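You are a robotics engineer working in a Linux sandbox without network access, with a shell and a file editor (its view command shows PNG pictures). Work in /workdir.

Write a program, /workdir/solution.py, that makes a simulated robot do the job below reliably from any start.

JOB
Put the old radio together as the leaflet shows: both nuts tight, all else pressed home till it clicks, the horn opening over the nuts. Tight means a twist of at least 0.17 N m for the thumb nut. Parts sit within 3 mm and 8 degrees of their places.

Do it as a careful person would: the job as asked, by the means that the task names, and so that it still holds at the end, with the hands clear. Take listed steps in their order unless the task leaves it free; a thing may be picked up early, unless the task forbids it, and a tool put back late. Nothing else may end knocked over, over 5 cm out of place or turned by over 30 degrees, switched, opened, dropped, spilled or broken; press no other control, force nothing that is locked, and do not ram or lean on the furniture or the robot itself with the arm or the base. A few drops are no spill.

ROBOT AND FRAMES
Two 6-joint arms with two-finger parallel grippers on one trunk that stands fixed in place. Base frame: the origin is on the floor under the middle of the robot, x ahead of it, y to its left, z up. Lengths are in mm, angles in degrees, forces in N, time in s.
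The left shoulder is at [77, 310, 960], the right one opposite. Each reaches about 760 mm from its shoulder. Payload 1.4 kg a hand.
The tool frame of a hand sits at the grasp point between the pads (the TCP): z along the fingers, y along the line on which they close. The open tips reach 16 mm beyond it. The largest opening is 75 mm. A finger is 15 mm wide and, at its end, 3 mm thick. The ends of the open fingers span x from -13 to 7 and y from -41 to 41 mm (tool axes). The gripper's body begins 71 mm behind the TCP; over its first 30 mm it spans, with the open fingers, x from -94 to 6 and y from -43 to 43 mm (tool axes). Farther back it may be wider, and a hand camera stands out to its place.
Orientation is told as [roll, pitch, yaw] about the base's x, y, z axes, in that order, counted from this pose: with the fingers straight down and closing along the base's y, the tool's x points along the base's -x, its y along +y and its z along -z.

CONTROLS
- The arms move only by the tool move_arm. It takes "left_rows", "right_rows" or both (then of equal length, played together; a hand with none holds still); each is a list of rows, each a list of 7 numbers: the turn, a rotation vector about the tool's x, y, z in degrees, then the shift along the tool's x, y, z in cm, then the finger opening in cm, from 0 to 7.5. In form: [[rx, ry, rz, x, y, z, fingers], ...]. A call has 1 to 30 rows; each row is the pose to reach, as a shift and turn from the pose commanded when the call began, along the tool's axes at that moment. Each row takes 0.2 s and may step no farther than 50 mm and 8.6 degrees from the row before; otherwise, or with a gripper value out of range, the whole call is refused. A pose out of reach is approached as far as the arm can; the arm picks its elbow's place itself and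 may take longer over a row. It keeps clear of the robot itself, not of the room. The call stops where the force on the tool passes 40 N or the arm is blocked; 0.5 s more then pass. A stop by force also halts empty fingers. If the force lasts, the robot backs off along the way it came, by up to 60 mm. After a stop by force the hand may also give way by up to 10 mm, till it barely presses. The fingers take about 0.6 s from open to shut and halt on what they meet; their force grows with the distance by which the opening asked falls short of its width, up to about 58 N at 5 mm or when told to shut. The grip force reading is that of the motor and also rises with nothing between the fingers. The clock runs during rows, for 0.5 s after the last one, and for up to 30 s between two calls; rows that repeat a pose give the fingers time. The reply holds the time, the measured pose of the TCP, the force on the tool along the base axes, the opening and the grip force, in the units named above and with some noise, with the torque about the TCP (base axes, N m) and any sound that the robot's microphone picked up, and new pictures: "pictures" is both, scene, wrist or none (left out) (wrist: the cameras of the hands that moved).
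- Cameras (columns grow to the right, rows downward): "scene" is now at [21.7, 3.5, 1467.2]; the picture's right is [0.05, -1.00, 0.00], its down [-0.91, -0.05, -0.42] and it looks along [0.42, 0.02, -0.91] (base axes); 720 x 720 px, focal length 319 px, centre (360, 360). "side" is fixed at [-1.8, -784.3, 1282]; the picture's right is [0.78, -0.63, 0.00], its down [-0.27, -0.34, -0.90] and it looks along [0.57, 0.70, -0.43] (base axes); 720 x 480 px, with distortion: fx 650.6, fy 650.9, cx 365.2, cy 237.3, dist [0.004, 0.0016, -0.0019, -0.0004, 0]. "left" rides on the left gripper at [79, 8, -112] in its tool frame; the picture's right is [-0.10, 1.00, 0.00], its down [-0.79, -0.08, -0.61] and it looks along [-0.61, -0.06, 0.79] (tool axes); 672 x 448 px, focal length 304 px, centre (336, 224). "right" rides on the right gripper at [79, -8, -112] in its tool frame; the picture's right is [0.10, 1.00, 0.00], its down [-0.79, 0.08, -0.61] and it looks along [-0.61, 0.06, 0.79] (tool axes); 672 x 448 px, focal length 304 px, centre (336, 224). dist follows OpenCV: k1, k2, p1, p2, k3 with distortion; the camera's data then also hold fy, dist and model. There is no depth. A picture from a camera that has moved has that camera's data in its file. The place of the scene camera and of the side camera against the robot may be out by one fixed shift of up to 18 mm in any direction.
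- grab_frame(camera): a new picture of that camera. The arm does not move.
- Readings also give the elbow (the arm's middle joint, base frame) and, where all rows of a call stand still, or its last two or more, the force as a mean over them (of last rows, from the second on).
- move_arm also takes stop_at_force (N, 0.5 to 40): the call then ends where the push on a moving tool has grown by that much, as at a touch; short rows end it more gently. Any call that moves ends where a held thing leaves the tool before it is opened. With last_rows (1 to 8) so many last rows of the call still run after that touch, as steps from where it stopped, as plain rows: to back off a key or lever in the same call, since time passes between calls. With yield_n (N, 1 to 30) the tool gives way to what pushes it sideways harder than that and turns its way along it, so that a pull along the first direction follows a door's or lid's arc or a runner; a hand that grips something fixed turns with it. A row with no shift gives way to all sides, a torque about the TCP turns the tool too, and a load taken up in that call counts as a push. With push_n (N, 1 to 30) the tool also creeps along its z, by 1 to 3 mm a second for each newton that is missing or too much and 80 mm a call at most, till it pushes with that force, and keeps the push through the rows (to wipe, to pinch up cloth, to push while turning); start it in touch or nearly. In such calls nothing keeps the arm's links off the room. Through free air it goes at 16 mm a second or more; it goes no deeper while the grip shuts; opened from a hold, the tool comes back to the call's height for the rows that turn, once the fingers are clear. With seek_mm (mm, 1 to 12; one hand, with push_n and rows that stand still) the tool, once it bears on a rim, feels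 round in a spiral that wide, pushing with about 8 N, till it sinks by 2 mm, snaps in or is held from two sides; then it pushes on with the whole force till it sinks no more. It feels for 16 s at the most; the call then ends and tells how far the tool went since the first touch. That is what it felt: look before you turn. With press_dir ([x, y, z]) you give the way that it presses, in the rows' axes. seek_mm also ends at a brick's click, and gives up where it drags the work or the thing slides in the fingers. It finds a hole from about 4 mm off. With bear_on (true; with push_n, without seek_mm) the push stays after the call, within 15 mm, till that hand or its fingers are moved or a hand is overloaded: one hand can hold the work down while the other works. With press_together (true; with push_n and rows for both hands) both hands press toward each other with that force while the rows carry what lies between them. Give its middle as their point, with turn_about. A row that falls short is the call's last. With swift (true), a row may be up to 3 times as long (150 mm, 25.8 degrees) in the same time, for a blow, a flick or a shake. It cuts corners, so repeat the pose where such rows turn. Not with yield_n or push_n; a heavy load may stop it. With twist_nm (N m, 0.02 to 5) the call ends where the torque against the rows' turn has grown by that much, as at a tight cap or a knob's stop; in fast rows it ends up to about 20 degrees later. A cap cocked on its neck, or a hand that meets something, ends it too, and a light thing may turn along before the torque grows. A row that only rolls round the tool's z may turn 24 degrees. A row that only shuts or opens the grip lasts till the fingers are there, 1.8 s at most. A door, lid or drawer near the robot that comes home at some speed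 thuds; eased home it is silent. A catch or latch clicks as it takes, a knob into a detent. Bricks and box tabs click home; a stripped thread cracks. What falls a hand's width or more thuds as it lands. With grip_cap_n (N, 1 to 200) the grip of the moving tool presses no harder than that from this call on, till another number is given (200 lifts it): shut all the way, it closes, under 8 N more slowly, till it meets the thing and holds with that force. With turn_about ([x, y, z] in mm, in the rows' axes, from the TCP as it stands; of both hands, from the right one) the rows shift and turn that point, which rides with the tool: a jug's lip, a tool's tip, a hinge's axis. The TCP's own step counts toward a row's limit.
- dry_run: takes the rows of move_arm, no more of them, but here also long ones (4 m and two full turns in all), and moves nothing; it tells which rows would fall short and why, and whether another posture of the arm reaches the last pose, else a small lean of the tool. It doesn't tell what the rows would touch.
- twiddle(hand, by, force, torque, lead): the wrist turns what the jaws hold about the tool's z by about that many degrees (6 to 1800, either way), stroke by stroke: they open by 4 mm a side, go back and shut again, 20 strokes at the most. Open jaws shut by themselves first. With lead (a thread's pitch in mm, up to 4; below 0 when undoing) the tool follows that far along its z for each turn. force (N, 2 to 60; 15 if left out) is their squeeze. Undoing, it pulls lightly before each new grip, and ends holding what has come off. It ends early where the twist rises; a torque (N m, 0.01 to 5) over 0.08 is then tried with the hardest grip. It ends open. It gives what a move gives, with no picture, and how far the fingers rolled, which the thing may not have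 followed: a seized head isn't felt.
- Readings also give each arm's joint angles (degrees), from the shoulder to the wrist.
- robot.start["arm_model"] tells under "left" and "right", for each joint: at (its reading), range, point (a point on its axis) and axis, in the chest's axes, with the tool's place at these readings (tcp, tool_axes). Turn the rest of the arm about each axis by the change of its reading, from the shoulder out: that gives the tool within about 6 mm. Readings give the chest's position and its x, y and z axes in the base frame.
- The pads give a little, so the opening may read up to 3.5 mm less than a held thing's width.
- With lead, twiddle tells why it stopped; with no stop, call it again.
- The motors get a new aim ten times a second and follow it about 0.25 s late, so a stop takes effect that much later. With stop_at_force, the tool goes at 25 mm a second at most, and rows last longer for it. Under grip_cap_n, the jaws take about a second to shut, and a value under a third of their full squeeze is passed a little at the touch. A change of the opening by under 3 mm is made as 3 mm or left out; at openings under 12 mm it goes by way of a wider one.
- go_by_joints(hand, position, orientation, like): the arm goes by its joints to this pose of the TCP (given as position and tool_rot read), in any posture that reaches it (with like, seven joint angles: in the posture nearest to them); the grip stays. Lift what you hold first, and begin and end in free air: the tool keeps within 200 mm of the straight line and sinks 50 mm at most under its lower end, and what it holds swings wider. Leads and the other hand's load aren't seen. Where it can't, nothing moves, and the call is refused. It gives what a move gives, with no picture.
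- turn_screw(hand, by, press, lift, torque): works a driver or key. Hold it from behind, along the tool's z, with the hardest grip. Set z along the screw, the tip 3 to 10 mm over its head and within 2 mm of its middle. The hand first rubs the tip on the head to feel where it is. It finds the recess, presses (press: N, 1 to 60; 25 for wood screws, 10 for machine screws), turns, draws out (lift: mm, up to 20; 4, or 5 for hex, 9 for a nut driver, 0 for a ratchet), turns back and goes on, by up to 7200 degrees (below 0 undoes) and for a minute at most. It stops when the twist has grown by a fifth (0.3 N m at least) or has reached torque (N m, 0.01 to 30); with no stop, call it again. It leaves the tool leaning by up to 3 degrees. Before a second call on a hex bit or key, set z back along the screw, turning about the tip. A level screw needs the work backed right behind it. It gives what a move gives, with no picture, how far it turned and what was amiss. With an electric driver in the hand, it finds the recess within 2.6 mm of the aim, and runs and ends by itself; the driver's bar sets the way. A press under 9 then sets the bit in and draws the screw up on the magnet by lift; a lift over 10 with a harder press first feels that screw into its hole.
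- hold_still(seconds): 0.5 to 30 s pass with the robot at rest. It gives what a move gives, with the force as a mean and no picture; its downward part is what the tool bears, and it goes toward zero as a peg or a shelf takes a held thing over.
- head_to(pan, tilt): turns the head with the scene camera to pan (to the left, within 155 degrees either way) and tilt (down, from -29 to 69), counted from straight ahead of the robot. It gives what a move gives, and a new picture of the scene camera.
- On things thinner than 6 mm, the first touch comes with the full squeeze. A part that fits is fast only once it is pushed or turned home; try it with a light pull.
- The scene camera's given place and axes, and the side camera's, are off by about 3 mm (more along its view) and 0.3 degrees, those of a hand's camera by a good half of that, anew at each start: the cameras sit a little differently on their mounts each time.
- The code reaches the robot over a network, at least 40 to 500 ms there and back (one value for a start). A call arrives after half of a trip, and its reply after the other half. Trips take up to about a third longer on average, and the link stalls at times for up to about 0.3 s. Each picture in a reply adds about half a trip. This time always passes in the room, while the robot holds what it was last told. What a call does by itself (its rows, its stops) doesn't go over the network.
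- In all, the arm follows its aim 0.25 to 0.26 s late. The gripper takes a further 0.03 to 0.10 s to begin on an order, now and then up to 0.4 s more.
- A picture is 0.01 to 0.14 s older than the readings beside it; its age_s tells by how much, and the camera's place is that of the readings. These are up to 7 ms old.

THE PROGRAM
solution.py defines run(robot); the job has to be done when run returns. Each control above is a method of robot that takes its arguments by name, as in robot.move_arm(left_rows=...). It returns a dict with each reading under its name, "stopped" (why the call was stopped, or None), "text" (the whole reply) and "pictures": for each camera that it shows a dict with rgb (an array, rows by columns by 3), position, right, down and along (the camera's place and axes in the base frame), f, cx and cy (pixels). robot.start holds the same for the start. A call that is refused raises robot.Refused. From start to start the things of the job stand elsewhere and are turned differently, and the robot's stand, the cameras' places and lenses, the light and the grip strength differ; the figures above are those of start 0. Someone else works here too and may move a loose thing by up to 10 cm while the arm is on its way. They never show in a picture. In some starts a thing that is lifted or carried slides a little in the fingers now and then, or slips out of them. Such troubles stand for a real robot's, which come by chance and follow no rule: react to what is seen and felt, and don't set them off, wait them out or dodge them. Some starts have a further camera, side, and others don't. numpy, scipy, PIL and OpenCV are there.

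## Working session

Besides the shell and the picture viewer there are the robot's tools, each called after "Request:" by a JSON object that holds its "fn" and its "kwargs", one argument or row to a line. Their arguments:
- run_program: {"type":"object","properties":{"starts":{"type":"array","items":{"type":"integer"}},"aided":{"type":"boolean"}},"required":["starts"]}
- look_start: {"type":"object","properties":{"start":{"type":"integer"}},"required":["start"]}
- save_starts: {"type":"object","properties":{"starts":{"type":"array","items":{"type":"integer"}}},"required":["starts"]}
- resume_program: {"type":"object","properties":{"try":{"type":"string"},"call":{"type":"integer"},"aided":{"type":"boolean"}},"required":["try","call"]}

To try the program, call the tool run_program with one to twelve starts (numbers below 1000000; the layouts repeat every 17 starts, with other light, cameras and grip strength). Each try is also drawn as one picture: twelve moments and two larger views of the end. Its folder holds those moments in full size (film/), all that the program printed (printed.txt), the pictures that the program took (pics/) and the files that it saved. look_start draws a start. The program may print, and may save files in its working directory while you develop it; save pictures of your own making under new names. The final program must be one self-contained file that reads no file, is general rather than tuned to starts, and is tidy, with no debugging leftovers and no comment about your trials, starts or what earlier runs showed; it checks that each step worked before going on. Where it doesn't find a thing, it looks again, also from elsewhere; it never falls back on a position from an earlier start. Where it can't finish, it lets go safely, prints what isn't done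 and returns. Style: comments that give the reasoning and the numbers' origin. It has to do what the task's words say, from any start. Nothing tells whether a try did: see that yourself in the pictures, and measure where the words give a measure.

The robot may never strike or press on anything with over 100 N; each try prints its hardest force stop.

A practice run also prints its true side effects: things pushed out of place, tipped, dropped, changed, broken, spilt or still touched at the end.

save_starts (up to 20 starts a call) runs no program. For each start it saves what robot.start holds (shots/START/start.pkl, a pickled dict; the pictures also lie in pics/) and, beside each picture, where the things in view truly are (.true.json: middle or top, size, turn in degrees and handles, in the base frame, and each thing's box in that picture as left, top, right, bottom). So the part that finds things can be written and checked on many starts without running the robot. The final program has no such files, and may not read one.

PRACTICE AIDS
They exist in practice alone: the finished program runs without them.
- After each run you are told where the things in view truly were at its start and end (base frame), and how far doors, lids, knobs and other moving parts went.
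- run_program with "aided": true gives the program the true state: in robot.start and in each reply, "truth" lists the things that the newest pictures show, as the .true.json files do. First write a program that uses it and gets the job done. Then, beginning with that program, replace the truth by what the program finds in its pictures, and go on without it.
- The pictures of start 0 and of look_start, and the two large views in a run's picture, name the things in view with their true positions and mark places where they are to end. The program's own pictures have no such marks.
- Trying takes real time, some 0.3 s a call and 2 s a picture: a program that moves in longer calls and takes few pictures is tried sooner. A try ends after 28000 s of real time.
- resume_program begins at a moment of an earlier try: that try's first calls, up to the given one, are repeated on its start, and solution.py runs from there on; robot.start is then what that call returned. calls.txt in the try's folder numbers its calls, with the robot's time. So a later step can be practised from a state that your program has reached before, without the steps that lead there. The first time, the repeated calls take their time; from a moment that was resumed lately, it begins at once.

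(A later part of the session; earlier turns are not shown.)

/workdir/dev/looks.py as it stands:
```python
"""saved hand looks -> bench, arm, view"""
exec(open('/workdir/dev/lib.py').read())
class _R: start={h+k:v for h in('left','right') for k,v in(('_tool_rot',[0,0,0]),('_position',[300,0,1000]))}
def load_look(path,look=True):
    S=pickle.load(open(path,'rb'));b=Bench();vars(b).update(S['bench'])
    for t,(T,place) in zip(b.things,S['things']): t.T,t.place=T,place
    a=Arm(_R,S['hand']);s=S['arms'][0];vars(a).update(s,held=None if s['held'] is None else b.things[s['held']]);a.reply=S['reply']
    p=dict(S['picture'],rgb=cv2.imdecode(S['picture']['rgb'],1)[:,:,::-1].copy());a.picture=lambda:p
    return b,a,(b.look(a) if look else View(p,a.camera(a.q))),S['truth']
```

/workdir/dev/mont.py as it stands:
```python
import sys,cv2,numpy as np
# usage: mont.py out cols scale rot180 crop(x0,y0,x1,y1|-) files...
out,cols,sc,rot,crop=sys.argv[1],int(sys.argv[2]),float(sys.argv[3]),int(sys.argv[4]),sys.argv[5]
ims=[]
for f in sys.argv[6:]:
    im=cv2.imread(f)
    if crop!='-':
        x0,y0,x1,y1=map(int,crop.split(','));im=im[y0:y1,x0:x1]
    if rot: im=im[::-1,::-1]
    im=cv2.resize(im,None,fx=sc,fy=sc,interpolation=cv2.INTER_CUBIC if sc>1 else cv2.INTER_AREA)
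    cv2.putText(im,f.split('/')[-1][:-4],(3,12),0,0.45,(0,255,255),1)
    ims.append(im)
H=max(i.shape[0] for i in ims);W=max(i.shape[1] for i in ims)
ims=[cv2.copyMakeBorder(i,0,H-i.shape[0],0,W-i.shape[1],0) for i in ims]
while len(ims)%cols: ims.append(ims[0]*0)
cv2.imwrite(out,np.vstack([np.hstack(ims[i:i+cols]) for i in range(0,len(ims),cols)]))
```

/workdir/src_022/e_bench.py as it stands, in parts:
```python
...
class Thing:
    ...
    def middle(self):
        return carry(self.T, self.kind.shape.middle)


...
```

Request:
{"fn": "run_program", "kwargs": {
  "starts": [44,45,46,47],
  "aided": true
}}

```text
start 44: the program ran to its end; ended at 1705 s after 714 calls; force stops 0; side effects: none; picture: runs/023_start44/film.png
truly, at the start (base frame, mm): radio cabinet middle [535.0, 10.0, 779.0], turned -90.0 degrees; brass link middle [415.0, -233.0, 749.0], turned -28.0 degrees; thumb nut middle [413.0, -324.0, 748.0], turned 61.0 degrees; thumb nut middle [348.0, -403.0, 748.0], turned 20.0 degrees; radio knob middle [526.0, -380.0, 751.0], turned 167.0 degrees; radio knob middle [339.0, -320.0, 751.0], turned -80.0 degrees; radio valve middle [588.0, 376.0, 757.0], turned 38.0 degrees; radio valve middle [379.0, -18.0, 757.0], turned 81.0 degrees; radio valve middle [599.0, 271.0, 757.0], turned 52.0 degrees; radio valve middle [435.0, 439.0, 757.0], turned 100.0 degrees; tuning coil middle [393.0, 157.0, 748.0], turned 154.0 degrees; tuning coil middle [489.0, 301.0, 748.0], turned -90.0 degrees; speaker horn middle [580.0, -263.0, 789.0], turned -90.0 degrees; coil holder middle [420.0, 295.0, 750.0], turned -90.0 degrees; radio leaflet middle [754.0, 254.0, 873.0], turned -88.0 degrees
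truly, at the end (base frame, mm): radio cabinet middle [531.0, 10.0, 779.0], turned -92.0 degrees; brass link middle [486.0, -106.0, 817.0], turned -91.0 degrees; thumb nut middle [485.0, -135.0, 819.0], turned -119.0 degrees; thumb nut middle [486.0, -77.0, 819.0], turned 153.0 degrees; radio knob middle [490.0, 46.0, 816.0], turned -169.0 degrees; radio knob middle [488.0, -19.0, 816.0], turned -149.0 degrees; radio valve middle [577.0, 143.0, 836.0], turned 103.0 degrees; radio valve middle [571.0, -36.0, 836.0], turned -90.0 degrees; radio valve middle [574.0, 24.0, 836.0], turned 178.0 degrees; radio valve middle [575.0, 84.0, 836.0], turned -167.0 degrees; tuning coil middle [493.0, 151.0, 831.0], turned 88.0 degrees; tuning coil middle [491.0, 103.0, 831.0], turned 89.0 degrees; speaker horn middle [573.0, -113.0, 893.0], turned -90.0 degrees; coil holder middle [420.0, 295.0, 750.0], turned -90.0 degrees
thumb nut: it is not where it was
thumb nut: the hand has no room to turn it
thumb nut: the hand has no room to turn it
thumb nut: the hand has no room to turn it
thumb nut: the hand has no room to turn it
thumb nut: the hand has no room to turn it
thumb nut: the hand has no room to turn it

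start 45: the program ran to its end; ended at 1822 s after 847 calls; force stops 0; side effects: none; picture: runs/023_start45/film.png
truly, at the start (base frame, mm): radio cabinet middle [585.0, 60.0, 779.0], turned -90.0 degrees; brass link middle [567.0, -196.0, 749.0], turned 160.0 degrees; thumb nut middle [415.0, 57.0, 748.0], turned 31.0 degrees; thumb nut middle [440.0, -65.0, 748.0], turned -102.0 degrees; radio knob middle [431.0, -249.0, 751.0], turned -61.0 degrees; radio knob middle [388.0, -160.0, 751.0], turned -99.0 degrees; radio valve middle [379.0, 325.0, 757.0], turned -15.0 degrees; radio valve middle [441.0, 491.0, 757.0], turned 163.0 degrees; radio valve middle [432.0, 125.0, 756.0], turned -159.0 degrees; radio valve middle [625.0, 311.0, 757.0], turned 108.0 degrees; tuning coil middle [468.0, 239.0, 755.0], turned 61.0 degrees; tuning coil middle [434.0, 191.0, 748.0], turned -118.0 degrees; speaker horn middle [608.0, -344.0, 789.0], turned 0.0 degrees; coil holder middle [470.0, 345.0, 750.0], turned -90.0 degrees
truly, at the end (base frame, mm): radio cabinet middle [583.0, 60.0, 779.0], turned -91.0 degrees; brass link middle [539.0, -57.0, 817.0], turned 89.0 degrees; thumb nut middle [540.0, -27.0, 819.0], turned -112.0 degrees; thumb nut middle [539.0, -85.0, 819.0], turned -79.0 degrees; radio knob middle [541.0, 96.0, 816.0], turned 17.0 degrees; radio knob middle [540.0, 31.0, 816.0], turned -38.0 degrees; radio valve middle [627.0, 195.0, 836.0], turned 107.0 degrees; radio valve middle [625.0, 135.0, 836.0], turned -152.0 degrees; radio valve middle [626.0, 75.0, 836.0], turned -165.0 degrees; radio valve middle [624.0, 15.0, 836.0], turned -173.0 degrees; tuning coil middle [543.0, 201.0, 831.0], turned 89.0 degrees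; tuning coil middle [542.0, 153.0, 831.0], turned 89.0 degrees; speaker horn middle [627.0, -63.0, 893.0], turned -92.0 degrees; coil holder middle [470.0, 345.0, 750.0], turned -90.0 degrees
silver valve: the fingers met something

start 46: the program ran to its end; ended at 1601 s after 722 calls; force stops 0; side effects: none; picture: runs/023_start46/film.png
truly, at the start (base frame, mm): radio cabinet middle [535.0, -90.0, 779.0], turned -90.0 degrees; brass link middle [499.0, -493.0, 749.0], turned -144.0 degrees; thumb nut middle [358.0, -284.0, 748.0], turned -96.0 degrees; thumb nut middle [421.0, -337.0, 748.0], turned -7.0 degrees; radio knob middle [353.0, -456.0, 751.0], turned 60.0 degrees; radio knob middle [368.0, -111.0, 751.0], turned 51.0 degrees; radio valve middle [510.0, 175.0, 757.0], turned 54.0 degrees; radio valve middle [595.0, 134.0, 757.0], turned -68.0 degrees; radio valve middle [379.0, 2.0, 757.0], turned -135.0 degrees; radio valve middle [572.0, 354.0, 757.0], turned 48.0 degrees; tuning coil middle [387.0, -199.0, 748.0], turned -108.0 degrees; tuning coil middle [414.0, 307.0, 748.0], turned 71.0 degrees; speaker horn middle [517.0, -374.0, 789.0], turned -86.0 degrees; coil holder middle [420.0, 195.0, 750.0], turned -90.0 degrees
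truly, at the end (base frame, mm): radio cabinet middle [533.0, -89.0, 779.0], turned -91.0 degrees; brass link middle [491.0, -206.0, 817.0], turned -91.0 degrees; thumb nut middle [490.0, -177.0, 819.0], turned -59.0 degrees; thumb nut middle [490.0, -235.0, 819.0], turned 44.0 degrees; radio knob middle [492.0, -54.0, 816.0], turned 123.0 degrees; radio knob middle [491.0, -119.0, 816.0], turned 50.0 degrees; radio valve middle [577.0, 45.0, 836.0], turned 90.0 degrees; radio valve middle [578.0, -15.0, 836.0], turned 177.0 degrees; radio valve middle [576.0, -74.0, 836.0], turned 177.0 degrees; radio valve middle [575.0, -135.0, 836.0], turned 122.0 degrees; tuning coil middle [493.0, 51.0, 831.0], turned 89.0 degrees; tuning coil middle [492.0, 3.0, 831.0], turned 89.0 degrees; speaker horn middle [578.0, -212.0, 893.0], turned -87.0 degrees
horn: it is not where it was
horn: it is not where it was
horn: it is not where it was

start 47: the program ran to its end; ended at 1962 s after 886 calls; force stops 0; side effects: none; picture: runs/023_start47/film.png
truly, at the start (base frame, mm): radio cabinet middle [529.0, 109.0, 779.0], turned -90.0 degrees; brass link middle [361.0, -57.0, 749.0], turned 165.0 degrees; thumb nut middle [386.0, 90.0, 748.0], turned 114.0 degrees; thumb nut middle [454.0, -198.0, 748.0], turned -126.0 degrees; radio knob middle [602.0, -138.0, 751.0], turned 25.0 degrees; radio knob middle [522.0, -182.0, 751.0], turned -17.0 degrees; radio valve middle [524.0, 370.0, 757.0], turned -20.0 degrees; radio valve middle [351.0, 161.0, 757.0], turned -17.0 degrees; radio valve middle [523.0, 462.0, 757.0], turned 91.0 degrees; radio valve middle [457.0, 498.0, 757.0], turned 0.0 degrees; tuning coil middle [589.0, 533.0, 748.0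], turned -103.0 degrees; tuning coil middle [340.0, 381.0, 748.0], turned 50.0 degrees; speaker horn middle [480.0, -324.0, 789.0], turned -95.0 degrees; coil holder middle [420.0, 395.0, 750.0], turned -90.0 degrees
truly, at the end (base frame, mm): radio cabinet middle [528.0, 109.0, 779.0], turned -91.0 degrees; brass link middle [485.0, -8.0, 817.0], turned -91.0 degrees; thumb nut middle [485.0, 22.0, 819.0], turned 115.0 degrees; thumb nut middle [484.0, -36.0, 819.0], turned -107.0 degrees; radio knob middle [487.0, 145.0, 816.0], turned 35.0 degrees; radio knob middle [486.0, 80.0, 816.0], turned -9.0 degrees; radio valve middle [573.0, 242.0, 836.0], turned 2.0 degrees; radio valve middle [571.0, 184.0, 836.0], turned 102.0 degrees; radio valve middle [571.0, 124.0, 836.0], turned -151.0 degrees; radio valve middle [570.0, 64.0, 836.0], turned -155.0 degrees; tuning coil middle [488.0, 250.0, 831.0], turned 89.0 degrees; tuning coil middle [488.0, 202.0, 831.0], turned 88.0 degrees; speaker horn middle [573.0, -14.0, 893.0], turned -90.0 degrees; coil holder middle [420.0, 395.0, 750.0], turned -90.0 degrees
red valve: the arm was stopped on its way
red valve: it did not find its hole
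silver valve: the arm was stopped on its way
green coil: the arm was stopped on its way
blue coil: it slipped out of the fingers
```

```bash
cd /workdir; grep -nE "STEP|PLAN|SETBACK|RESULT|STOPPED|nut turned.*tight [12]|FITTED" runs/023_start44/log.txt | cut -c1-200 | head -90
```

```text
46:  92.9 STEP 0 link
77: 108.7 PLAN link R grip 24 at [ 0.  -0.4 21.7] z [0.0, -0.17, -0.98] cost 2.1 take 1.1 put 1.0 final
115: 147.3 FITTED link rel [-0.6 -0.3 -0.1] [ 0.3 -0.  -0.4] truth [([493.0, -108.0, 817.0], -90.0, 0)]
117: 147.3 RESULT 0 True
118: 147.3 STEP 1 thumb nut
134: 158.8 PLAN thumb nut R grip 16 at [-2.1  0.  20.8] z [0.34, -0.0, -0.94] cost 4.7 take 1.4 put 3.3 final
159: 212.1 FITTED thumb nut rel [ 2.2  0.8 -0.4] [  2.4 -15.5  -0.2] truth [([493.0, -78.0, 824.0], 7.0, 0)]
161: 212.2 PLAN thumb nut R grip 16 at [-2.1  0.  20.8] z [0.34, -0.0, -0.94] cost 3.3 take 3.3 put 3.3 final
204: 429.6   call 159 STOPPED stopped in row 3 (right hand): the torque grew by the amount asked; the commanded pose is now the measured one
211: 438.9   call 165 STOPPED stopped in row 3 (right hand): the torque grew by the amount asked; the commanded pose is now the measured one
215: 445.0   nut turned 2200 tight 1 [([492.0, -78.0, 819.0], 154.0, 0)]
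220: 456.9   nut turned 2203 tight 2 [([492.0, -78.0, 819.0], 153.0, 0)]
221: 456.9 RESULT 1 True
222: 456.9 STEP 2 thumb nut
250: 472.2 PLAN thumb nut R grip 16 at [-2.1  0.  20.8] z [0.34, -0.0, -0.94] cost 4.7 take 1.4 put 3.3 final
255: 477.1   SETBACK it is not where it was
277: 490.1 PLAN thumb nut R grip 18 at [ 1. -0. 21.] z [0.0, -0.0, -1.0] cost 7.3 take 1.3 put 4.8 final
301: 530.1 FITTED thumb nut rel [2.  0.7 8.5] [-0.3  0.2 -0.1] truth [([492.0, -136.0, 824.0], 85.0, 0)]
303: 530.2 PLAN thumb nut R grip 13 at [-6.3  0.  18.6] z [0.77, -0.0, -0.64] cost 5.5 take 4.7 put 4.7 final
343: 720.7   call 277 STOPPED stopped in row 18 (right hand): the torque grew by the amount asked; the commanded pose is now the measured one
346: 730.3   nut turned 1641 tight 1 [([485.0, -135.0, 820.0], 58.0, 0)]
349: 733.7   SETBACK the hand has no room to turn it
350: 735.4 PLAN thumb nut R grip 18 at [ 1. -0. 21.] z [0.0, -0.0, -1.0] cost 6.3 take 4.8 put 4.8 final
353: 738.9   SETBACK the hand has no room to turn it
354: 739.0 PLAN thumb nut R grip 14 at [-5.   0.  19.5] z [0.64, -0.0, -0.77] cost 8.0 take 4.6 put 4.6 final
364: 817.3   call 305 STOPPED stopped in row 26 (right hand): the torque grew by the amount asked; the commanded pose is now the measured one
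371: 829.5   call 311 STOPPED stopped in row 3 (right hand): the torque grew by the amount asked; the commanded pose is now the measured one
377: 840.1   SETBACK the hand has no room to turn it
378: 842.1 PLAN thumb nut R grip 21 at [ 5.4 -0.  19.3] z [-0.5, 0.0, -0.87] cost 8.5 take 7.4 put 7.4 final
381: 847.2   SETBACK the hand has no room to turn it
382: 847.3 PLAN thumb nut R grip 16 at [-2.1  0.  20.8] z [0.34, -0.0, -0.94] cost 9.6 take 3.3 put 3.3 final
385: 854.2   SETBACK the hand has no room to turn it
386: 854.4 PLAN thumb nut R grip 20 at [ 4.  -0.  20.1] z [-0.34, 0.0, -0.94] cost 11.0 take 6.9 put 6.9 final
389: 860.1   SETBACK the hand has no room to turn it
390: 860.1 RESULT 2 False
391: 860.1 STEP 3 brown knob
411: 874.5 PLAN brown knob R grip 7 at [-2.8  0.  22.8] z [0.5, -0.0, -0.87] cost 3.0 take 1.2 put 1.8 final
538:1057.8 FITTED brown knob rel [1.9 0.1 0.1] [ 0.  -1.5  0. ] truth [([490.0, 46.0, 816.0], -169.0, 0)]
540:1057.8 RESULT 3 True
541:1057.8 STEP 4 cream knob
553:1071.3 PLAN cream knob R grip 11 at [-1.2  0.  23.1] z [0.34, -0.0, -0.94] cost 2.6 take 1.0 put 1.6 final
591:1118.9 FITTED cream knob rel [-0.3 -0.4  1.3] [ 0.1 -0.8 -0. ] truth [([488.0, -19.0, 816.0], -149.0, 0)]
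593:1118.9 RESULT 4 True
594:1118.9 STEP 5 red valve
608:1131.2 PLAN red valve L grip 23 at [ 3.1 -0.  51.6] z [-0.77, 0.0, -0.64] cost 4.9 take 2.0 put 2.9 final
643:1189.8 FITTED red valve rel [-0.  -0.1 -1.5] [ 0.3 -1.  -0. ] truth [([576.0, 143.0, 836.0], 103.0, 1)]
645:1189.8 RESULT 5 True
646:1189.8 STEP 6 silver valve
662:1202.6 PLAN silver valve L grip 12 at [-3.5  0.  51. ] z [0.87, -0.0, -0.5] cost 5.8 take 1.5 put 4.3 final
708:1288.3 FITTED silver valve rel [ 2.2 -0.4 -0.9] [-0.5  0.4 -0. ] truth [([575.0, 84.0, 836.0], -167.0, 0)]
710:1288.3 RESULT 6 True
711:1288.3 STEP 7 gold valve
727:1301.6 PLAN gold valve L grip 24 at [ 3.5 -0.  51. ] z [-0.87, 0.0, -0.5] cost 14.6 take 4.1 put 1.4 spare
757:1323.4 PLAN gold valve L grip 13 at [-3.1  0.  51.6] z [0.77, -0.0, -0.64] cost 2.7 take 0.9 put 1.8 final
802:1402.0 FITTED gold valve rel [ 3.2 -0.2 -0.9] [-0.  -0.9 -0. ] truth [([574.0, 24.0, 836.0], 178.0, 1)]
804:1402.0 RESULT 7 True
805:1402.0 STEP 8 silver valve
820:1414.1 PLAN silver valve R grip 22 at [ 2.6 -0.  52.1] z [-0.64, 0.0, -0.77] cost 4.7 take 2.6 put 2.1 final
871:1492.7 FITTED silver valve rel [-1.5  0.9 -2.7] [1.4 1.5 0. ] truth [([571.0, -36.0, 836.0], -90.0, 1)]
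873:1492.8 RESULT 8 True
874:1492.8 STEP 9 green coil
903:1508.8 PLAN green coil L grip 186 at [11.4 -0.  55.3] z [-0.87, 0.0, -0.5] cost 6.1 take 2.8 put 3.3 final
938:1569.8 FITTED green coil rel [-2.7 -0.9 -3.8] [-0.5  1.1 -0.5] truth [([493.0, 151.0, 831.0], 88.0, 0)]
940:1569.8 RESULT 9 True
941:1569.8 STEP 10 blue coil
959:1584.8 PLAN blue coil L grip 82 at [12. -0. 17.] z [-1.0, 0.0, -0.0] cost 21.3 take 2.5 put 1.8 spare
986:1612.3 PLAN blue coil L grip 207 at [-9.4 -2.6 58.3] z [0.87, 0.17, -0.47] cost 10.2 take 2.1 put 8.1 final
1020:1673.2 FITTED blue coil rel [-4.1  0.2  1.5] [-0.3  8.1 -2.1] truth [([491.0, 103.0, 831.0], 89.0, 0)]
1022:1673.2 RESULT 10 True
1023:1673.2 STEP 11 horn
1053:1698.1 PLAN horn R grip 513 at [-37.1   2.9 123.8] z [0.54, 0.54, -0.64] cost 27.8 take 4.0 put 1.4 spare
1097:1728.1 PLAN horn R grip 191 at [ 0.   0.2 46.8] z [-0.0, -0.77, -0.64] cost 5.5 take 0.9 put 4.5 final
1154:1833.7 FITTED horn rel [ 0.4 -0.3 -0.9] [ 0.  -0.8  1.7] truth [([573.0, -113.0, 893.0], -90.0, 0)]
1156:1833.7 RESULT 11 True
```

```bash
cd /workdir; grep -nE "STEP|PLAN|SETBACK|RESULT|STOPPED|nut turned.*tight [12]" runs/023_start47/log.txt | cut -c1-200 | head -90
```

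```text
46:  89.9 STEP 0 link
57: 101.8 PLAN link L grip 23 at [-0.   1.2 21.6] z [0.0, -0.34, -0.94] cost 2.3 take 1.2 put 1.1 final
91: 138.2 RESULT 0 True
92: 138.2 STEP 1 thumb nut
107: 151.2 PLAN thumb nut L grip 16 at [-2.1  0.  20.8] z [0.34, -0.0, -0.94] cost 4.7 take 1.3 put 3.3 final
133: 193.8 PLAN thumb nut L grip 16 at [-2.1  0.  20.8] z [0.34, -0.0, -0.94] cost 3.3 take 3.3 put 3.3 final
173: 397.5   call 154 STOPPED stopped in row 26 (left hand): the torque grew by the amount asked; the commanded pose is now the measured one
180: 410.0   call 164 STOPPED stopped in row 3 (left hand): the torque grew by the amount asked; the commanded pose is now the measured one
187: 420.4   nut turned 2177 tight 1 [([486.0, 22.0, 819.0], 118.0, 0)]
193: 432.6   nut turned 2183 tight 2 [([486.0, 22.0, 819.0], 115.0, 0)]
194: 432.6 RESULT 1 True
195: 432.6 STEP 2 thumb nut
208: 445.5 PLAN thumb nut R grip 16 at [-2.1  0.  20.8] z [0.34, -0.0, -0.94] cost 5.3 take 1.4 put 3.9 final
238: 486.1 PLAN thumb nut R grip 16 at [-2.1  0.  20.8] z [0.34, -0.0, -0.94] cost 3.9 take 3.9 put 3.9 final
297: 749.7   call 312 STOPPED stopped in row 10 (right hand): the torque grew by the amount asked; the commanded pose is now the measured one
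304: 760.7   call 318 STOPPED stopped in row 3 (right hand): the torque grew by the amount asked; the commanded pose is now the measured one
308: 767.7   nut turned 2250 tight 1 [([485.0, -36.0, 819.0], -106.0, 0)]
313: 780.6   nut turned 2253 tight 2 [([485.0, -36.0, 819.0], -107.0, 0)]
314: 780.6 RESULT 2 True
315: 780.6 STEP 3 brown knob
325: 791.1 PLAN brown knob R grip 6 at [-4.3  0.  22.2] z [0.64, -0.0, -0.77] cost 4.5 take 1.8 put 2.7 final
371: 850.5 RESULT 3 True
372: 850.5 STEP 4 cream knob
384: 862.2 PLAN cream knob R grip 10 at [-2.8  0.  22.8] z [0.5, -0.0, -0.87] cost 3.4 take 1.3 put 2.1 final
428: 918.4 RESULT 4 True
429: 918.4 STEP 5 red valve
445: 930.1 PLAN red valve L grip 23 at [ 3.1 -0.  51.6] z [-0.77, 0.0, -0.64] cost 4.9 take 2.2 put 2.7 final
453: 940.8   call 403 STOPPED stopped in row 5 (left hand): the held thing left the tool; the commanded pose is now the measured one
454: 940.8   SETBACK the arm was stopped on its way
465: 951.7 PLAN red valve L grip 55 at [ 8.2 -0.  81.3] z [-0.77, 0.0, -0.64] cost 11.0 take 4.7 put 5.7 final
706:1273.9   SETBACK it did not find its hole
726:1300.7 PLAN red valve L grip 12 at [-3.5  0.  51. ] z [0.87, -0.0, -0.5] cost 3.9 take 1.5 put 2.4 final
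771:1368.0 RESULT 5 True
772:1368.0 STEP 6 silver valve
787:1379.4 PLAN silver valve L grip 25 at [ 3.8 -0.  50.4] z [-0.94, 0.0, -0.34] cost 12.3 take 1.2 put 1.5 spare
799:1390.8   call 576 STOPPED stopped in row 7 (left hand): the held thing left the tool; the commanded pose is now the measured one
800:1390.8   SETBACK the arm was stopped on its way
815:1400.7 PLAN silver valve L grip 8 at [-3.9  0.  48.3] z [0.98, -0.0, 0.17] cost 13.5 take 1.5 put 1.6 spare
849:1426.5 PLAN silver valve L grip 13 at [-3.1  0.  51.6] z [0.77, -0.0, -0.64] cost 3.5 take 1.6 put 1.8 final
890:1481.6 RESULT 6 True
891:1481.6 STEP 7 gold valve
912:1492.7 PLAN gold valve L grip 13 at [-3.1  0.  51.6] z [0.77, -0.0, -0.64] cost 5.8 take 4.0 put 1.7 final
949:1552.7 RESULT 7 True
950:1552.7 STEP 8 silver valve
979:1566.0 PLAN silver valve L grip 23 at [ 3.1 -0.  51.6] z [-0.77, 0.0, -0.64] cost 10.2 take 1.8 put 0.7 spare
1008:1593.9 PLAN silver valve L grip 14 at [-2.6  0.  52.1] z [0.64, -0.0, -0.77] cost 1.5 take 0.5 put 0.9 final
1061:1679.5 RESULT 8 True
1062:1679.5 STEP 9 green coil
1078:1691.0 PLAN green coil L grip 185 at [10.5 -0.  57.2] z [-0.77, 0.0, -0.64] cost 5.7 take 3.7 put 2.0 final
1087:1703.0   call 714 STOPPED stopped in row 13 (left hand): the held thing left the tool; the commanded pose is now the measured one
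1088:1703.0   SETBACK the arm was stopped on its way
1120:1715.8 PLAN green coil L grip 75 at [-12.    0.   16.8] z [0.94, -0.0, 0.34] cost 17.1 take 2.1 put 2.2 spare
1150:1738.7 PLAN green coil L grip 186 at [11.4 -0.  55.3] z [-0.87, 0.0, -0.5] cost 7.4 take 2.9 put 2.7 final
1185:1788.1 RESULT 9 True
1186:1788.1 STEP 10 blue coil
1216:1801.6 PLAN blue coil L grip 77 at [-12.   0.  21.] z [1.0, -0.0, 0.0] cost 21.5 take 1.9 put 1.9 spare
1224:1809.1   call 766 STOPPED stopped in row 5 (left hand): the held thing left the tool; the commanded pose is now the measured one
1225:1809.1   SETBACK it slipped out of the fingers
1247:1820.3 PLAN blue coil L grip 75 at [-12.    0.   16.8] z [0.94, -0.0, 0.34] cost 22.5 take 2.0 put 2.2 spare
1273:1842.5 PLAN blue coil L grip 207 at [-9.4 -2.6 58.3] z [0.87, 0.17, -0.47] cost 11.6 take 2.6 put 8.8 final
1321:1901.9 RESULT 10 True
1322:1901.9 STEP 11 horn
1352:1921.0 PLAN horn R grip 512 at [-36.9   3.1 123. ] z [0.45, 0.45, -0.77] cost 28.4 take 4.0 put 1.4 spare
1396:1952.3 PLAN horn R grip 191 at [ 0.   0.2 46.8] z [-0.0, -0.77, -0.64] cost 6.2 take 1.1 put 5.2 final
1456:2046.0 RESULT 11 True
```

```bash
cd /workdir; sed -n 250,390p runs/023_start44/log.txt | cut -c1-220
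```

```text
 472.2 PLAN thumb nut R grip 16 at [-2.1  0.  20.8] z [0.34, -0.0, -0.94] cost 4.7 take 1.4 put 3.3 final
 476.9    look 185
 477.0    loose #115 0.00 [ 411.6 -316.5  749.8] z [-0.0, -0.0, 1.0]
 477.1    loose #116 0.00 [ 411.3 -316.   749.2] z [-0.0, -0.0, 1.0]
 477.1    loose #117 0.00 [ 411.4 -320.1  748. ] z [0.02, 0.0, 1.0]
 477.1   SETBACK it is not where it was
 483.0 survey #118 cabinet [540.   17.6 812.6] [ 0.  -0.  -0.3] []
 486.4    look 189
 486.7    loose #119 0.66 633.72 0.44 [ 681.7 -254.6  785.9] z [-1.0, 0.0, 0.02]
 486.9    loose #120 0.76 595.40 0.40 [ 678.2 -279.   790.9] z [-0.99, 0.16, 0.0]
 487.0    loose #121 0.73 606.87 0.40 [ 679.6 -266.   791.1] z [-1.0, 0.08, 0.0]
 487.3    loose #122 0.12 4.71 0.00 [ 604.9 -257.1  748.7] z [-0.0, 0.0, 1.0]
 487.5    loose #123 0.18 6.91 0.00 [ 616.4 -251.2  748.7] z [-0.0, 0.0, 1.0]
 487.7    loose #124 0.27 330.89 0.33 [ 671.6 -282.3  768.7] z [-0.96, 0.14, 0.25]
 487.8    loose #125 0.29 360.62 0.38 [ 674.2 -258.   770.8] z [-0.97, 0.01, 0.23]
 488.0    loose #126 0.13 127.62 0.75 [ 633.3 -231.7  767.1] z [-0.95, -0.3, 0.07]
 488.2    loose #127 0.04 69.25 0.05 [ 470.4 -358.7  768.3] z [0.62, 0.78, 0.07]
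 488.4    loose #128 0.09 191.45 0.64 [ 641.  -251.1  767.5] z [-1.0, -0.01, 0.07]
 488.6    loose #129 0.11 202.09 0.71 [ 637.2 -238.2  766.1] z [-0.99, -0.11, 0.08]
 488.7    loose #130 0.77 636.91 0.38 [ 677.8 -284.1  788.9] z [-0.98, 0.2, 0.01]
 488.9    loose #131 0.89 104.15 1.00 [ 439.1 -246.5  748.6] z [-0.0, -0.0, 1.0]
 489.0    loose #132 0.89 104.11 0.90 [ 439.2 -246.4  748.3] z [-0.0, 0.0, 1.0]
 489.1    loose #133 0.68 97.75 0.75 [ 440.6 -245.3  766. ] z [0.0, -0.0, -1.0]
 489.3    loose #134 0.45 79.20 0.75 [ 431.5 -251.1  760.8] z [0.85, 0.53, 0.0]
 489.4    loose #135 0.31 76.00 0.75 [ 447.5 -238.7  760.9] z [-0.73, -0.68, 0.0]
 489.7    loose #136 0.34 83.82 0.75 [ 434.1 -243.2  752.1] z [0.52, -0.33, 0.79]
 489.7    loose #137 0.35 84.42 0.75 [ 441.3 -252.   751.9] z [-0.2, 0.58, 0.79]
 490.1 PLAN thumb nut R grip 18 at [ 1. -0. 21.] z [0.0, -0.0, -1.0] cost 7.3 take 1.3 put 4.8 final
 493.6    look 191
 493.7    loose #138 0.97 [ 440.5 -245.9  748.5] z [-0.0, 0.0, 1.0]
 493.7   take thumb nut [-0.1  1.6  0. ] [ 0.2 -0.1 -0. ]
 494.7   at grip thumb nut [ 0.1 -0.6 -0.2] [ 0.  -0.1  0. ]
 495.6   gripped right gap 23.8 thumb nut 24.80
 498.0    look 195
 498.1    held #139 0.96 35.41 [ 444.  -244.9  783.7] z [0.0, 0.0, 1.0]
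 505.7    look 198
 505.9    held #140 0.98 41.39 [ 494.5 -129.   839.6] z [0.0, -0.01, 1.0]
 506.6    socket #141 0.78 [535.5  18.  811.4] z [0.0, -0.0, 1.0]
 506.6   line up right gap 23.8 [-1.4 -0.4  9.4] [-0.2 -0.4 -0. ] [ 3.1  2.6 -1.4] [ 0.  -0.2  0. ]
 510.4    look 200
 510.5    held #142 0.91 34.23 [ 493.3 -128.2  831.6] z [-0.0, 0.01, 1.0]
 511.0    socket #143 0.76 [536.3  16.2 811.1] z [0.0, -0.0, 1.0]
 511.0   line up right gap 23.8 [ 1.5 -1.   1.4] [ 0.   0.4 -0. ] [ 1.5  3.5 -1.4] [ 0.1 -0.1 -0.4]
 511.0   lined up: tilt 0 eye [ 60.2 -46.8 147.6] gap 23.8
 511.0 STATE lined2 call 200
 515.6     push (4.5,) -> [-0.9  1.1  7.8] turn [-0.1  0.2  0.2] F [3.4, 1.9, 3.9] T [0.03, -0.04, 0.01] lag [-0.   0.2  0.4  0.1  1.1  0.2] 
 523.6     push ('turned', 181) -> [0.2 0.2 7. ] turn [  -0.2   -0.4 -179.7] F [6.8, 3.9, 4.8] T [-0.28, 0.38, 0.05] lag [-0.   0.2  0.2 -0.2 -0.7  0.3] 
 525.3     push ('pulled', np.float64(2.6949737563147664)) -> [-0.2  0.9  9.7] turn [  -0.1   -0.5 -179.5] F [-0.7, 0.5, -10.6] T [0.2, 0.15, -0.01] lag [-0.1 -0.3 -0.8  0.9  0.3 -0.1] 
 529.5    look 209
 530.1    socket #144 0.76 [537.9  17.3 811.1] z [0.01, -0.0, 1.0]
 530.1    seated #145 0.87 [ 493.6 -128.   826. ] z [0.0, -0.0, 1.0]
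 530.1 FITTED thumb nut rel [2.  0.7 8.5] [-0.3  0.2 -0.1] truth [([492.0, -136.0, 824.0], 85.0, 0)]
 530.1 STATE done2 call 209
 530.2 PLAN thumb nut R grip 13 at [-6.3  0.  18.6] z [0.77, -0.0, -0.64] cost 5.5 take 4.7 put 4.7 final
 534.0    look 211
 534.7    socket #146 0.82 [537.3  18.1 812. ] z [0.0, -0.0, 1.0]
 537.3   regrip 0 right gap 23.8 [-2.7  0.5 -0.7] [ 0.1  0.  -0.2] [-3.2, -0.6, 1.8]
 547.4   wring 135 right gap 23.8 [0.1 0.  0.1] [-3.5, -3.8, 1.4] 60.10 
 549.4   nut turned 316 tight 0 []
 552.9   regrip 1 right gap 23.8 [-2.7  0.5 -0.7] [ 0.1  0.  -0.2] [-4.4, 0.4, 1.3]
 561.6   wring 135 right gap 23.8 [0.2 0.  0. ] [-5.3, -4.2, 4.0] 60.30 
 564.0   nut turned 451 tight 0 []
 567.2   regrip 2 right gap 23.8 [-2.7  0.5 -0.7] [ 0.1  0.  -0.2] [1.5, 0.0, 2.1]
 575.7   wring 135 right gap 23.8 [0.3 0.1 0. ] [-4.8, -3.0, 4.4] 60.10 
 578.0   nut turned 586 tight 0 []
 580.5    look 230
 581.2    socket #147 0.76 [537.   18.4 811.1] z [0.0, -0.0, 1.0]
 583.4   regrip 3 right gap 23.8 [-3.   0.9 -1.5] [ 0.1  0.1 -0.1] [3.5, -1.4, 3.4]
 593.5   wring 135 right gap 23.8 [-0.1 -0.   0. ] [-2.3, -3.3, -3.0] 59.90 
 595.8   nut turned 721 tight 0 []
 599.1   regrip 4 right gap 23.8 [-3.   0.9 -1.5] [ 0.1  0.1 -0.1] [5.1, -1.2, 1.9]
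 607.2   wring 135 right gap 23.8 [-0.1 -0.1  0.1] [-2.4, -4.3, -1.7] 60.20 
 609.5   nut turned 856 tight 0 []
 613.0   regrip 5 right gap 23.8 [-3.   0.9 -1.5] [ 0.1  0.1 -0.1] [-1.9, -0.4, 1.4]
 622.7   wring 135 right gap 23.8 [-0.  -0.   0.1] [-2.0, -3.9, -1.3] 60.00 
 626.5   nut turned 991 tight 0 []
 629.6    look 249
 630.3    socket #148 0.77 [535.7  19.1 810.8] z [0.0, -0.0, 1.0]
 633.2   regrip 6 right gap 23.8 [-4.3  1.5 -1.8] [ 0.   0.1 -0.1] [-3.7, -0.3, 3.2]
 644.1   wring 135 right gap 23.8 [0.1 0.  0. ] [-5.0, -3.5, 1.9] 60.40 
 646.7   nut turned 1126 tight 0 []
 650.8   regrip 7 right gap 23.8 [-4.3  1.5 -1.8] [ 0.   0.1 -0.1] [-4.4, -0.4, 3.1]
 660.4   wring 135 right gap 23.4 [0.1 0.  0. ] [-4.5, -4.1, 2.3] 59.80 
 663.0   nut turned 1261 tight 0 []
 666.5   regrip 8 right gap 23.4 [-4.3  1.5 -1.8] [ 0.   0.1 -0.1] [0.9, -0.1, 2.1]
 678.3   wring 135 right gap 23.4 [ 0.1 -0.2  0.1] [-4.8, -4.5, -0.3] 60.40 
 682.7   nut turned 1396 tight 0 []
 686.6    look 268
 687.2    socket #149 0.77 [536.   17.9 810.7] z [0.0, 0.0, 1.0]
 690.2   regrip 9 right gap 23.4 [-4.   0.3 -1.9] [-0.   0.  -0.5] [-3.4, 0.1, 2.1]
 702.0   wring 135 right gap 23.4 [0.1 0.  0. ] [-3.4, -3.7, 1.2] 60.50 
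 706.4   nut turned 1531 tight 0 []
 711.1   regrip 10 right gap 23.4 [-4.   0.3 -1.9] [-0.   0.  -0.5] [-5.6, 0.3, 0.1]
 720.7   call 277 STOPPED stopped in row 18 (right hand): the torque grew by the amount asked; the commanded pose is now the measured one
 720.7   wring 107 right gap 23.4 [ 0.   0.4 -0.1] [3.2, 1.9, 1.3] 60.00 
 723.0   wring 110 right gap 23.0 [ 0.9 -0.4  1. ] [-4.7, -8.1, 1.9] 60.20 
 730.3   nut turned 1641 tight 1 [([485.0, -135.0, 820.0], 58.0, 0)]
 733.0    look 283
 733.7    socket #150 0.64 [532.1  14.3 811.8] z [0.0, 0.0, 1.0]
 733.7   SETBACK the hand has no room to turn it
 735.4 PLAN thumb nut R grip 18 at [ 1. -0. 21.] z [0.0, -0.0, -1.0] cost 6.3 take 4.8 put 4.8 final
 738.0    look 286
 738.9    socket #151 0.80 [531.6  18.5 810.8] z [0.0, 0.0, 1.0]
 738.9   SETBACK the hand has no room to turn it
 739.0 PLAN thumb nut R grip 14 at [-5.   0.  19.5] z [0.64, -0.0, -0.77] cost 8.0 take 4.6 put 4.6 final
 742.0    look 288
 742.8    socket #152 0.81 [532.9  17.6 811.5] z [0.0, -0.0, 1.0]
 746.4   regrip 0 right gap 23.8 [-7.1  0.1 -1.1] [ 0.1  0.  -1.4] [1.6, -0.2, 2.0]
 766.0   wring 180 right gap 23.8 [-0.2  0.4  0.1] [-1.6, -3.7, -0.1] 59.90 
 769.6   nut turned 1821 tight 0 [([485.0, -135.0, 820.0], -121.0, 0)]
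 774.9   regrip 1 right gap 23.8 [-7.1  0.1 -1.1] [ 0.1  0.  -1.4] [2.5, 0.2, 2.1]
 795.1   wring 180 right gap 23.8 [-0.1  0.2  0.1] [-4.9, -4.5, 0.0] 59.80 
 798.8   nut turned 2001 tight 0 [([485.0, -135.0, 819.0], 60.0, 0)]
 803.8   regrip 2 right gap 23.8 [-7.1  0.1 -1.1] [ 0.1  0.  -1.4] [1.5, 0.1, 2.6]
 817.3   call 305 STOPPED stopped in row 26 (right hand): the torque grew by the amount asked; the commanded pose is now the measured one
 817.3   wring 164 right gap 23.8 [-0.   0.2 -0.1] [4.4, 5.0, 2.6] 60.10 
 819.1   wring 167 right gap 23.8 [-0.1  0.4 -0. ] [5.6, 3.2, 2.8] 60.20 
 820.8   wring 170 right gap 23.8 [-0.1  0.3  0.1] [-0.3, -0.8, 1.9] 60.20 
 822.9   wring 173 right gap 23.8 [-0.1  0.1  0.2] [-4.3, -4.2, 0.3] 59.80 
 825.2   wring 176 right gap 23.8 [-0.   0.1  0.2] [-4.5, -5.3, 0.2] 60.10 
 827.3   wring 179 right gap 23.8 [-0.1  0.2  0.2] [-6.2, -4.1, 0.2] 59.90 
 829.5   call 311 STOPPED stopped in row 3 (right hand): the torque grew by the amount asked; the commanded pose is now the measured one
 829.5   wring 179 right gap 23.8 [-0. -0. -0.] [-2.4, -0.4, -0.2] 59.50 
 831.4   wring 180 right gap 23.8 [-0.1  0.1  0.2] [-4.5, -3.8, 0.0] 60.00 
 835.3   nut turned 2181 tight 0 [([485.0, -135.0, 819.0], -119.0, 0)]
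 839.2    look 317
 840.1    socket #153 0.80 [531.9  18.2 810.8] z [0.0, -0.0, 1.0]
 840.1   SETBACK the hand has no room to turn it
 842.1 PLAN thumb nut R grip 21 at [ 5.4 -0.  19.3] z [-0.5, 0.0, -0.87] cost 8.5 take 7.4 put 7.4 final
 846.2    look 320
 847.2    socket #154 0.73 [531.9  17.2 810.9] z [0.01, -0.0, 1.0]
 847.2   SETBACK the hand has no room to turn it
 847.3 PLAN thumb nut R grip 16 at [-2.1  0.  20.8] z [0.34, -0.0, -0.94] cost 9.6 take 3.3 put 3.3 final
 853.3    look 322
 854.2    socket #155 0.82 [530.7  19.8 811.7] z [0.0, -0.0, 1.0]
 854.2   SETBACK the hand has no room to turn it
 854.4 PLAN thumb nut R grip 20 at [ 4.  -0.  20.1] z [-0.34, 0.0, -0.94] cost 11.0 take 6.9 put 6.9 final
 859.1    look 324
 860.1    socket #156 0.61 [533.2  16.9 812.4] z [0.01, 0.01, 1.0]
 860.1   SETBACK the hand has no room to turn it
 860.1 RESULT 2 False
```

```bash
cd /workdir; awk '/^=== 27[5-9] /,/^=== 284 /' runs/023_start44/replies.txt | grep -vE "^left|chest|head pan|right_elbow|^truth|^picture" | cut -c1-200 | head -130; ls runs/023_start44/film; sed -n 274,284p runs/023_start44/calls.txt | cut -c1-200
```

```text
=== 275 move_arm {'right_rows': 4}
t: 739.3
right_position: [490.3, -140.2, 830.7]
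right_tool_rot: [-3.9, -50.6, 93.8]
right_ft_force: [-0.3, 0.5, 1.2]
right_wrist_torque: [-0.01, 0.08, 0.0]
right_finger_gap: 33.5
right_grasp_force: 0.0
right_joint angles: [7.9, 40.8, 0.0, 90.7, 37.6, 40.1, -79.0]
right joints allow a turn about the tool's z of: [200.0, -30.0]
=== 276 move_arm {'right_rows': 2}
t: 740.7
right_position: [491.7, -140.0, 830.3]
right_tool_rot: [-4.5, -50.7, 94.7]
right_ft_force: [-5.6, 0.3, 0.1]
right_mean force: [-4.38, 0.66, 0.36]
right_wrist_torque: [-0.1, -0.13, -0.03]
right_finger_gap: 23.4
right_grasp_force: 59.6
right_joint angles: [7.8, 41.1, 0.0, 90.3, 37.8, 40.0, -79.7]
right joints allow a turn about the tool's z of: [200.0, -30.0]
=== 277 move_arm {'right_rows': 24, 'twist_nm': 0.15}
t: 746.7
right_position: [482.5, -128.6, 832.2]
right_tool_rot: [-0.2, -50.4, -15.3]
right_ft_force: [3.2, 1.9, 1.3]
right_wrist_torque: [0.0, 0.39, -0.14]
right_finger_gap: 23.4
right_grasp_force: 60.0
right_joint angles: [31.3, 27.8, 0.0, 116.7, -4.1, 124.2, 34.0]
right joints allow a turn about the tool's z of: [80.0, -160.0]
stopped in row 18 (right hand): the torque grew by the amount asked; the commanded pose is now the measured one
=== 278 move_arm {'right_rows': 2}
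t: 747.9
right_position: [482.4, -127.7, 831.6]
right_tool_rot: [-0.6, -50.3, -16.7]
right_ft_force: [-4.7, -8.1, 1.9]
right_wrist_torque: [0.94, -0.38, 1.0]
right_finger_gap: 23.0
right_grasp_force: 60.2
right_joint angles: [31.7, 28.5, 0.0, 115.3, -2.0, 125.6, 36.0]
right joints allow a turn about the tool's z of: [80.0, -160.0]
=== 279 move_arm {'right_rows': 2}
t: 749.9
right_position: [481.4, -132.1, 832.3]
right_tool_rot: [-3.3, -50.1, -13.8]
right_ft_force: [-0.4, -4.4, 3.0]
right_mean force: [-1.44, -4.2, 3.76]
right_wrist_torque: [0.73, 0.12, 0.88]
right_finger_gap: 32.8
right_grasp_force: 0.0
right_joint angles: [31.5, 28.2, 0.0, 115.4, -1.4, 125.8, 34.2]
right joints allow a turn about the tool's z of: [80.0, -160.0]
=== 280 move_arm {'right_rows': 5}
t: 751.7
right_position: [481.4, -130.7, 844.9]
right_tool_rot: [-3.2, -49.7, -12.7]
right_ft_force: [0.2, -1.1, -2.0]
right_wrist_torque: [0.01, -0.01, 0.06]
right_finger_gap: 33.1
right_grasp_force: 0.1
right_joint angles: [31.4, 26.4, 0.0, 114.6, 0.8, 124.8, 33.2]
right joints allow a turn about the tool's z of: [80.0, -160.0]
=== 281 grab_frame {'camera': 'right'}
taken
=== 282 move_arm {'right_rows': 11, 'swift': True}
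t: 755.0
right_position: [491.6, -140.2, 847.2]
right_tool_rot: [-5.2, -50.3, 94.0]
right_ft_force: [-1.1, -0.4, 0.6]
right_wrist_torque: [-0.08, -0.04, -0.05]
right_finger_gap: 33.1
right_grasp_force: 0.1
right_joint angles: [8.0, 38.2, 0.0, 91.0, 38.0, 40.7, -77.6]
right joints allow a turn about the tool's z of: [200.0, -40.0]
=== 283 grab_frame {'camera': 'right'}
taken
=== 284 move_arm {'right_rows': 7}
00_0s.png
01_55s.png
02_140s.png
03_219s.png
04_367s.png
05_554s.png
06_858s.png
07_1018s.png
08_1139s.png
09_1279s.png
10_1553s.png
11_1705s.png
274 737.8 s move_arm
275 739.3 s move_arm
276 740.7 s move_arm
277 746.7 s move_arm
278 747.9 s move_arm
279 749.9 s move_arm
280 751.7 s move_arm
281 751.9 s grab_frame
282 755.0 s move_arm
283 755.3 s grab_frame
284 758.6 s move_arm
```

```bash
cd /workdir; ls runs/023_start44/pics | sed -n 1,200p | tr '\n' ' ' | cut -c1-1500; awk '/^=== 26[89] /,/^=== 275 /' runs/023_start44/replies.txt | grep -E "===|right_(position|tool_rot|ft_force|wrist|joint )" | cut -c1-200; awk '/^=== 277 /,/^=== 278 /' runs/023_start44/replies.txt | grep -E "^left"
```

```text
000_left.json 000_left.png 000_right.json 000_right.png 000_scene.json 000_scene.png 000_side.json 000_side.png 004_scene.json 004_scene.png 007_left.json 007_left.png 010_left.json 010_left.png 013_left.json 013_left.png 016_left.json 016_left.png 019_left.json 019_left.png 021_left.json 021_left.png 024_left.json 024_left.png 028_right.json 028_right.png 031_right.json 031_right.png 033_right.json 033_right.png 036_right.json 036_right.png 039_right.json 039_right.png 043_right.json 043_right.png 045_right.json 045_right.png 048_scene.json 048_scene.png 051_right.json 051_right.png 054_right.json 054_right.png 059_right.json 059_right.png 061_right.json 061_right.png 064_right.json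 064_right.png 066_right.json 066_right.png 070_right.json 070_right.png 077_right.json 077_right.png 079_scene.json 079_scene.png 081_right.json 081_right.png 084_right.json 084_right.png 089_right.json 089_right.png 092_right.json 092_right.png 095_right.json 095_right.png 106_right.json 106_right.png 108_right.json 108_right.png 131_right.json 131_right.png 153_right.json 153_right.png 174_right.json 174_right.png 176_right.json 176_right.png 183_right.json 183_right.png 191_right.json 191_right.png 207_right.json 207_right.png 209_right.json 209_right.png 215_right.json 215_right.png 218_scene.json 218_scene.png 220_right.json 220_right.png 222_right.json 222_right.png 224_scene.json 224_scene.png 226_right.json 226_right.png 228_right.json 228_right.png 232_right.json 232_right.png 236_right.
=== 268 grab_frame {'camera': 'right'}
=== 269 move_arm {'right_rows': 4}
right_position: [489.8, -138.5, 833.0]
right_tool_rot: [-3.9, -50.5, 93.8]
right_ft_force: [-0.1, 0.4, 1.8]
right_wrist_torque: [-0.08, 0.02, -0.01]
right_joint angles: [8.1, 40.4, 0.0, 90.8, 37.6, 40.3, -78.6]
=== 270 move_arm {'right_rows': 2}
right_position: [491.1, -138.2, 832.6]
right_tool_rot: [-4.5, -50.7, 94.3]
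right_ft_force: [-3.4, 0.1, 2.1]
right_wrist_torque: [-0.11, -0.14, 0.03]
right_joint angles: [8.1, 40.5, 0.0, 90.7, 37.2, 40.2, -78.7]
=== 271 move_arm {'right_rows': 24, 'twist_nm': 0.15}
right_position: [484.0, -126.4, 832.5]
right_tool_rot: [0.3, -49.9, -43.9]
right_ft_force: [-3.4, -3.7, 1.2]
right_wrist_torque: [0.08, 0.0, 0.04]
right_joint angles: [34.4, 39.2, 0.0, 92.9, 33.9, 138.4, 71.8]
=== 272 move_arm {'right_rows': 2}
right_position: [483.0, -129.0, 833.0]
right_tool_rot: [-0.7, -50.1, -43.1]
right_ft_force: [-0.8, 0.1, 0.2]
right_wrist_torque: [0.08, -0.04, 0.01]
right_joint angles: [34.4, 39.1, 0.0, 92.9, 34.4, 138.7, 71.6]
=== 273 move_arm {'right_rows': 4}
right_position: [485.5, -129.0, 848.5]
right_tool_rot: [-0.4, -50.2, -43.4]
right_ft_force: [2.6, 2.4, -0.3]
right_wrist_torque: [0.02, -0.05, 0.01]
right_joint angles: [34.2, 37.8, 0.0, 91.2, 37.0, 138.7, 71.4]
=== 274 move_arm {'right_rows': 13, 'swift': True}
right_position: [490.1, -138.5, 846.1]
right_tool_rot: [-3.3, -50.5, 93.5]
right_ft_force: [-4.6, 0.4, 0.2]
right_wrist_torque: [-0.05, -0.01, -0.02]
right_joint angles: [8.1, 39.5, 0.0, 88.9, 40.9, 40.2, -78.9]
=== 275 move_arm {'right_rows': 4}
left_position: [208.7, 514.1, 1040.5]
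left_tool_rot: [0.1, -10.0, 55.0]
left_ft_force: [-0.4, -1.4, -0.7]
left_wrist_torque: [-0.03, 0.02, -0.01]
left_finger_gap: 74.9
left_grasp_force: 0.0
left_joint angles: [-55.1, -0.6, 0.0, 90.4, 80.2, 90.1, -0.1]
left_elbow: [70.0, 314.0, 1223.8]
```

```bash
cd /workdir; ls runs/023_start44/pics | grep png | sed -n 45,75p | tr '\n' ' '; cat runs/023_start44/pics/236_right.json | head -c 600; sed -n 1,12p runs/023_start44/calls.txt; grep -n grab runs/023_start44/calls.txt | sed -n 40,70p | tr '\n' ' '
```

```text
215_right.png 218_scene.png 220_right.png 222_right.png 224_scene.png 226_right.png 228_right.png 232_right.png 236_right.png 238_right.png 247_right.png 250_right.png 270_right.png 291_right.png 311_right.png 325_right.png 327_right.png 330_right.png 332_right.png 339_right.png 346_right.png 361_right.png 363_right.png 366_right.png 369_right.png 371_right.png 373_scene.png 375_right.png 377_right.png 382_right.png 384_right.png {"position": [553.8, -179.9, 966.9], "right": [-0.6094, -0.7925, -0.0246], "down": [-0.6355, 0.4697, 0.6128], "along": [-0.4741, 0.3891, -0.7898], "f": 304.4, "cx": 336.0, "cy": 224.0, "age_s": 0.035}1 3.1 s move_arm
2 6.7 s move_arm
3 8.1 s head_to
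4 22.9 s move_arm
5 23.2 s grab_frame
6 30.7 s move_arm
7 30.9 s grab_frame
8 36.1 s move_arm
9 36.3 s grab_frame
10 41.7 s move_arm
11 42.0 s grab_frame
12 46.7 s move_arm
178:178 467.9 s grab_frame 181:181 475.6 s grab_frame 183:183 482.0 s grab_frame 185:185 490.7 s grab_frame 187:187 495.4 s grab_frame 189:189 501.9 s grab_frame 191:191 508.7 s grab_frame 195:195 514.9 s grab_frame 198:198 523.4 s grab_frame 200:200 527.9 s grab_frame 209:209 547.8 s grab_frame 211:211 554.7 s grab_frame 230:230 609.3 s grab_frame 249:249 663.5 s grab_frame 268:268 719.6 s grab_frame 281:281 751.9 s grab_frame 283:283 755.3 s grab_frame 286:286 762.5 s grab_frame 288:288 766.9 s grab_frame 294:294 785.6 s grab_frame 301:301 808.4 s grab_frame 315:315 836.1 s grab_frame 317:317 840.5 s grab_frame 320:320 850.4 s grab_frame 322:322 858.5 s grab_frame 324:324 866.6 s grab_frame 326:326 872.2 s grab_frame 328:328 878.9 s grab_frame 330:330 887.2 s grab_frame 335:335 895.5 s grab_frame 337:337 900.5 s grab_frame 
```

```bash
cd /workdir; python dev/mont.py /tmp/m.png 2 1 1 - runs/023_start44/pics/311_right.png runs/023_start44/pics/325_right.png runs/023_start44/pics/327_right.png runs/023_start44/film/06_858s.png; python - <<'E'
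import os
os.chdir('/workdir')
exec(open('/workdir/dev/looks.py').read())
b,a,v,truth=load_look('runs/023_start44/looks/0268.pkl')
for t in b.things: print(t.kind.name, None if t.T is None else (t.middle.round(), t.T[:3,2].round(2)), t.place is not None)
print(b.cabinet[:3,3], a.errors)
E
```

```text
link None True
thumb nut None True
thumb nut None True
brown knob (array([ 530., -373.,  760.]), array([-0.,  0.,  1.])) False
cream knob (array([ 336., -312.,  760.]), array([ 0.  , -0.01,  1.  ])) False
red valve (array([595., 385., 765.]), array([-0.79, -0.61,  0.09])) False
silver valve (array([440., 447., 765.]), array([ 0.12, -0.99,  0.09])) False
gold valve (array([605., 278., 765.]), array([-0.63, -0.77,  0.09])) False
silver valve (array([384., -10., 765.]), array([-0.17, -0.98,  0.09])) False
green coil (array([399., 164., 756.]), array([-0.87,  0.49, -0.02])) False
blue coil (array([495., 310., 756.]), array([ 0.05, -1.  , -0.02])) False
horn (array([ 579., -254.,  791.]), array([-1.  ,  0.  ,  0.02])) False
coil holder (array([426., 304., 759.]), array([-0., -0.,  1.])) False
[539.99  17.55 812.61] [-0.65  0.24  0.68  0.67 -0.48  1.44  6.44 11.48 11.15  0.65  0.08  0.66  0.04 -0.1  -0.07]
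```

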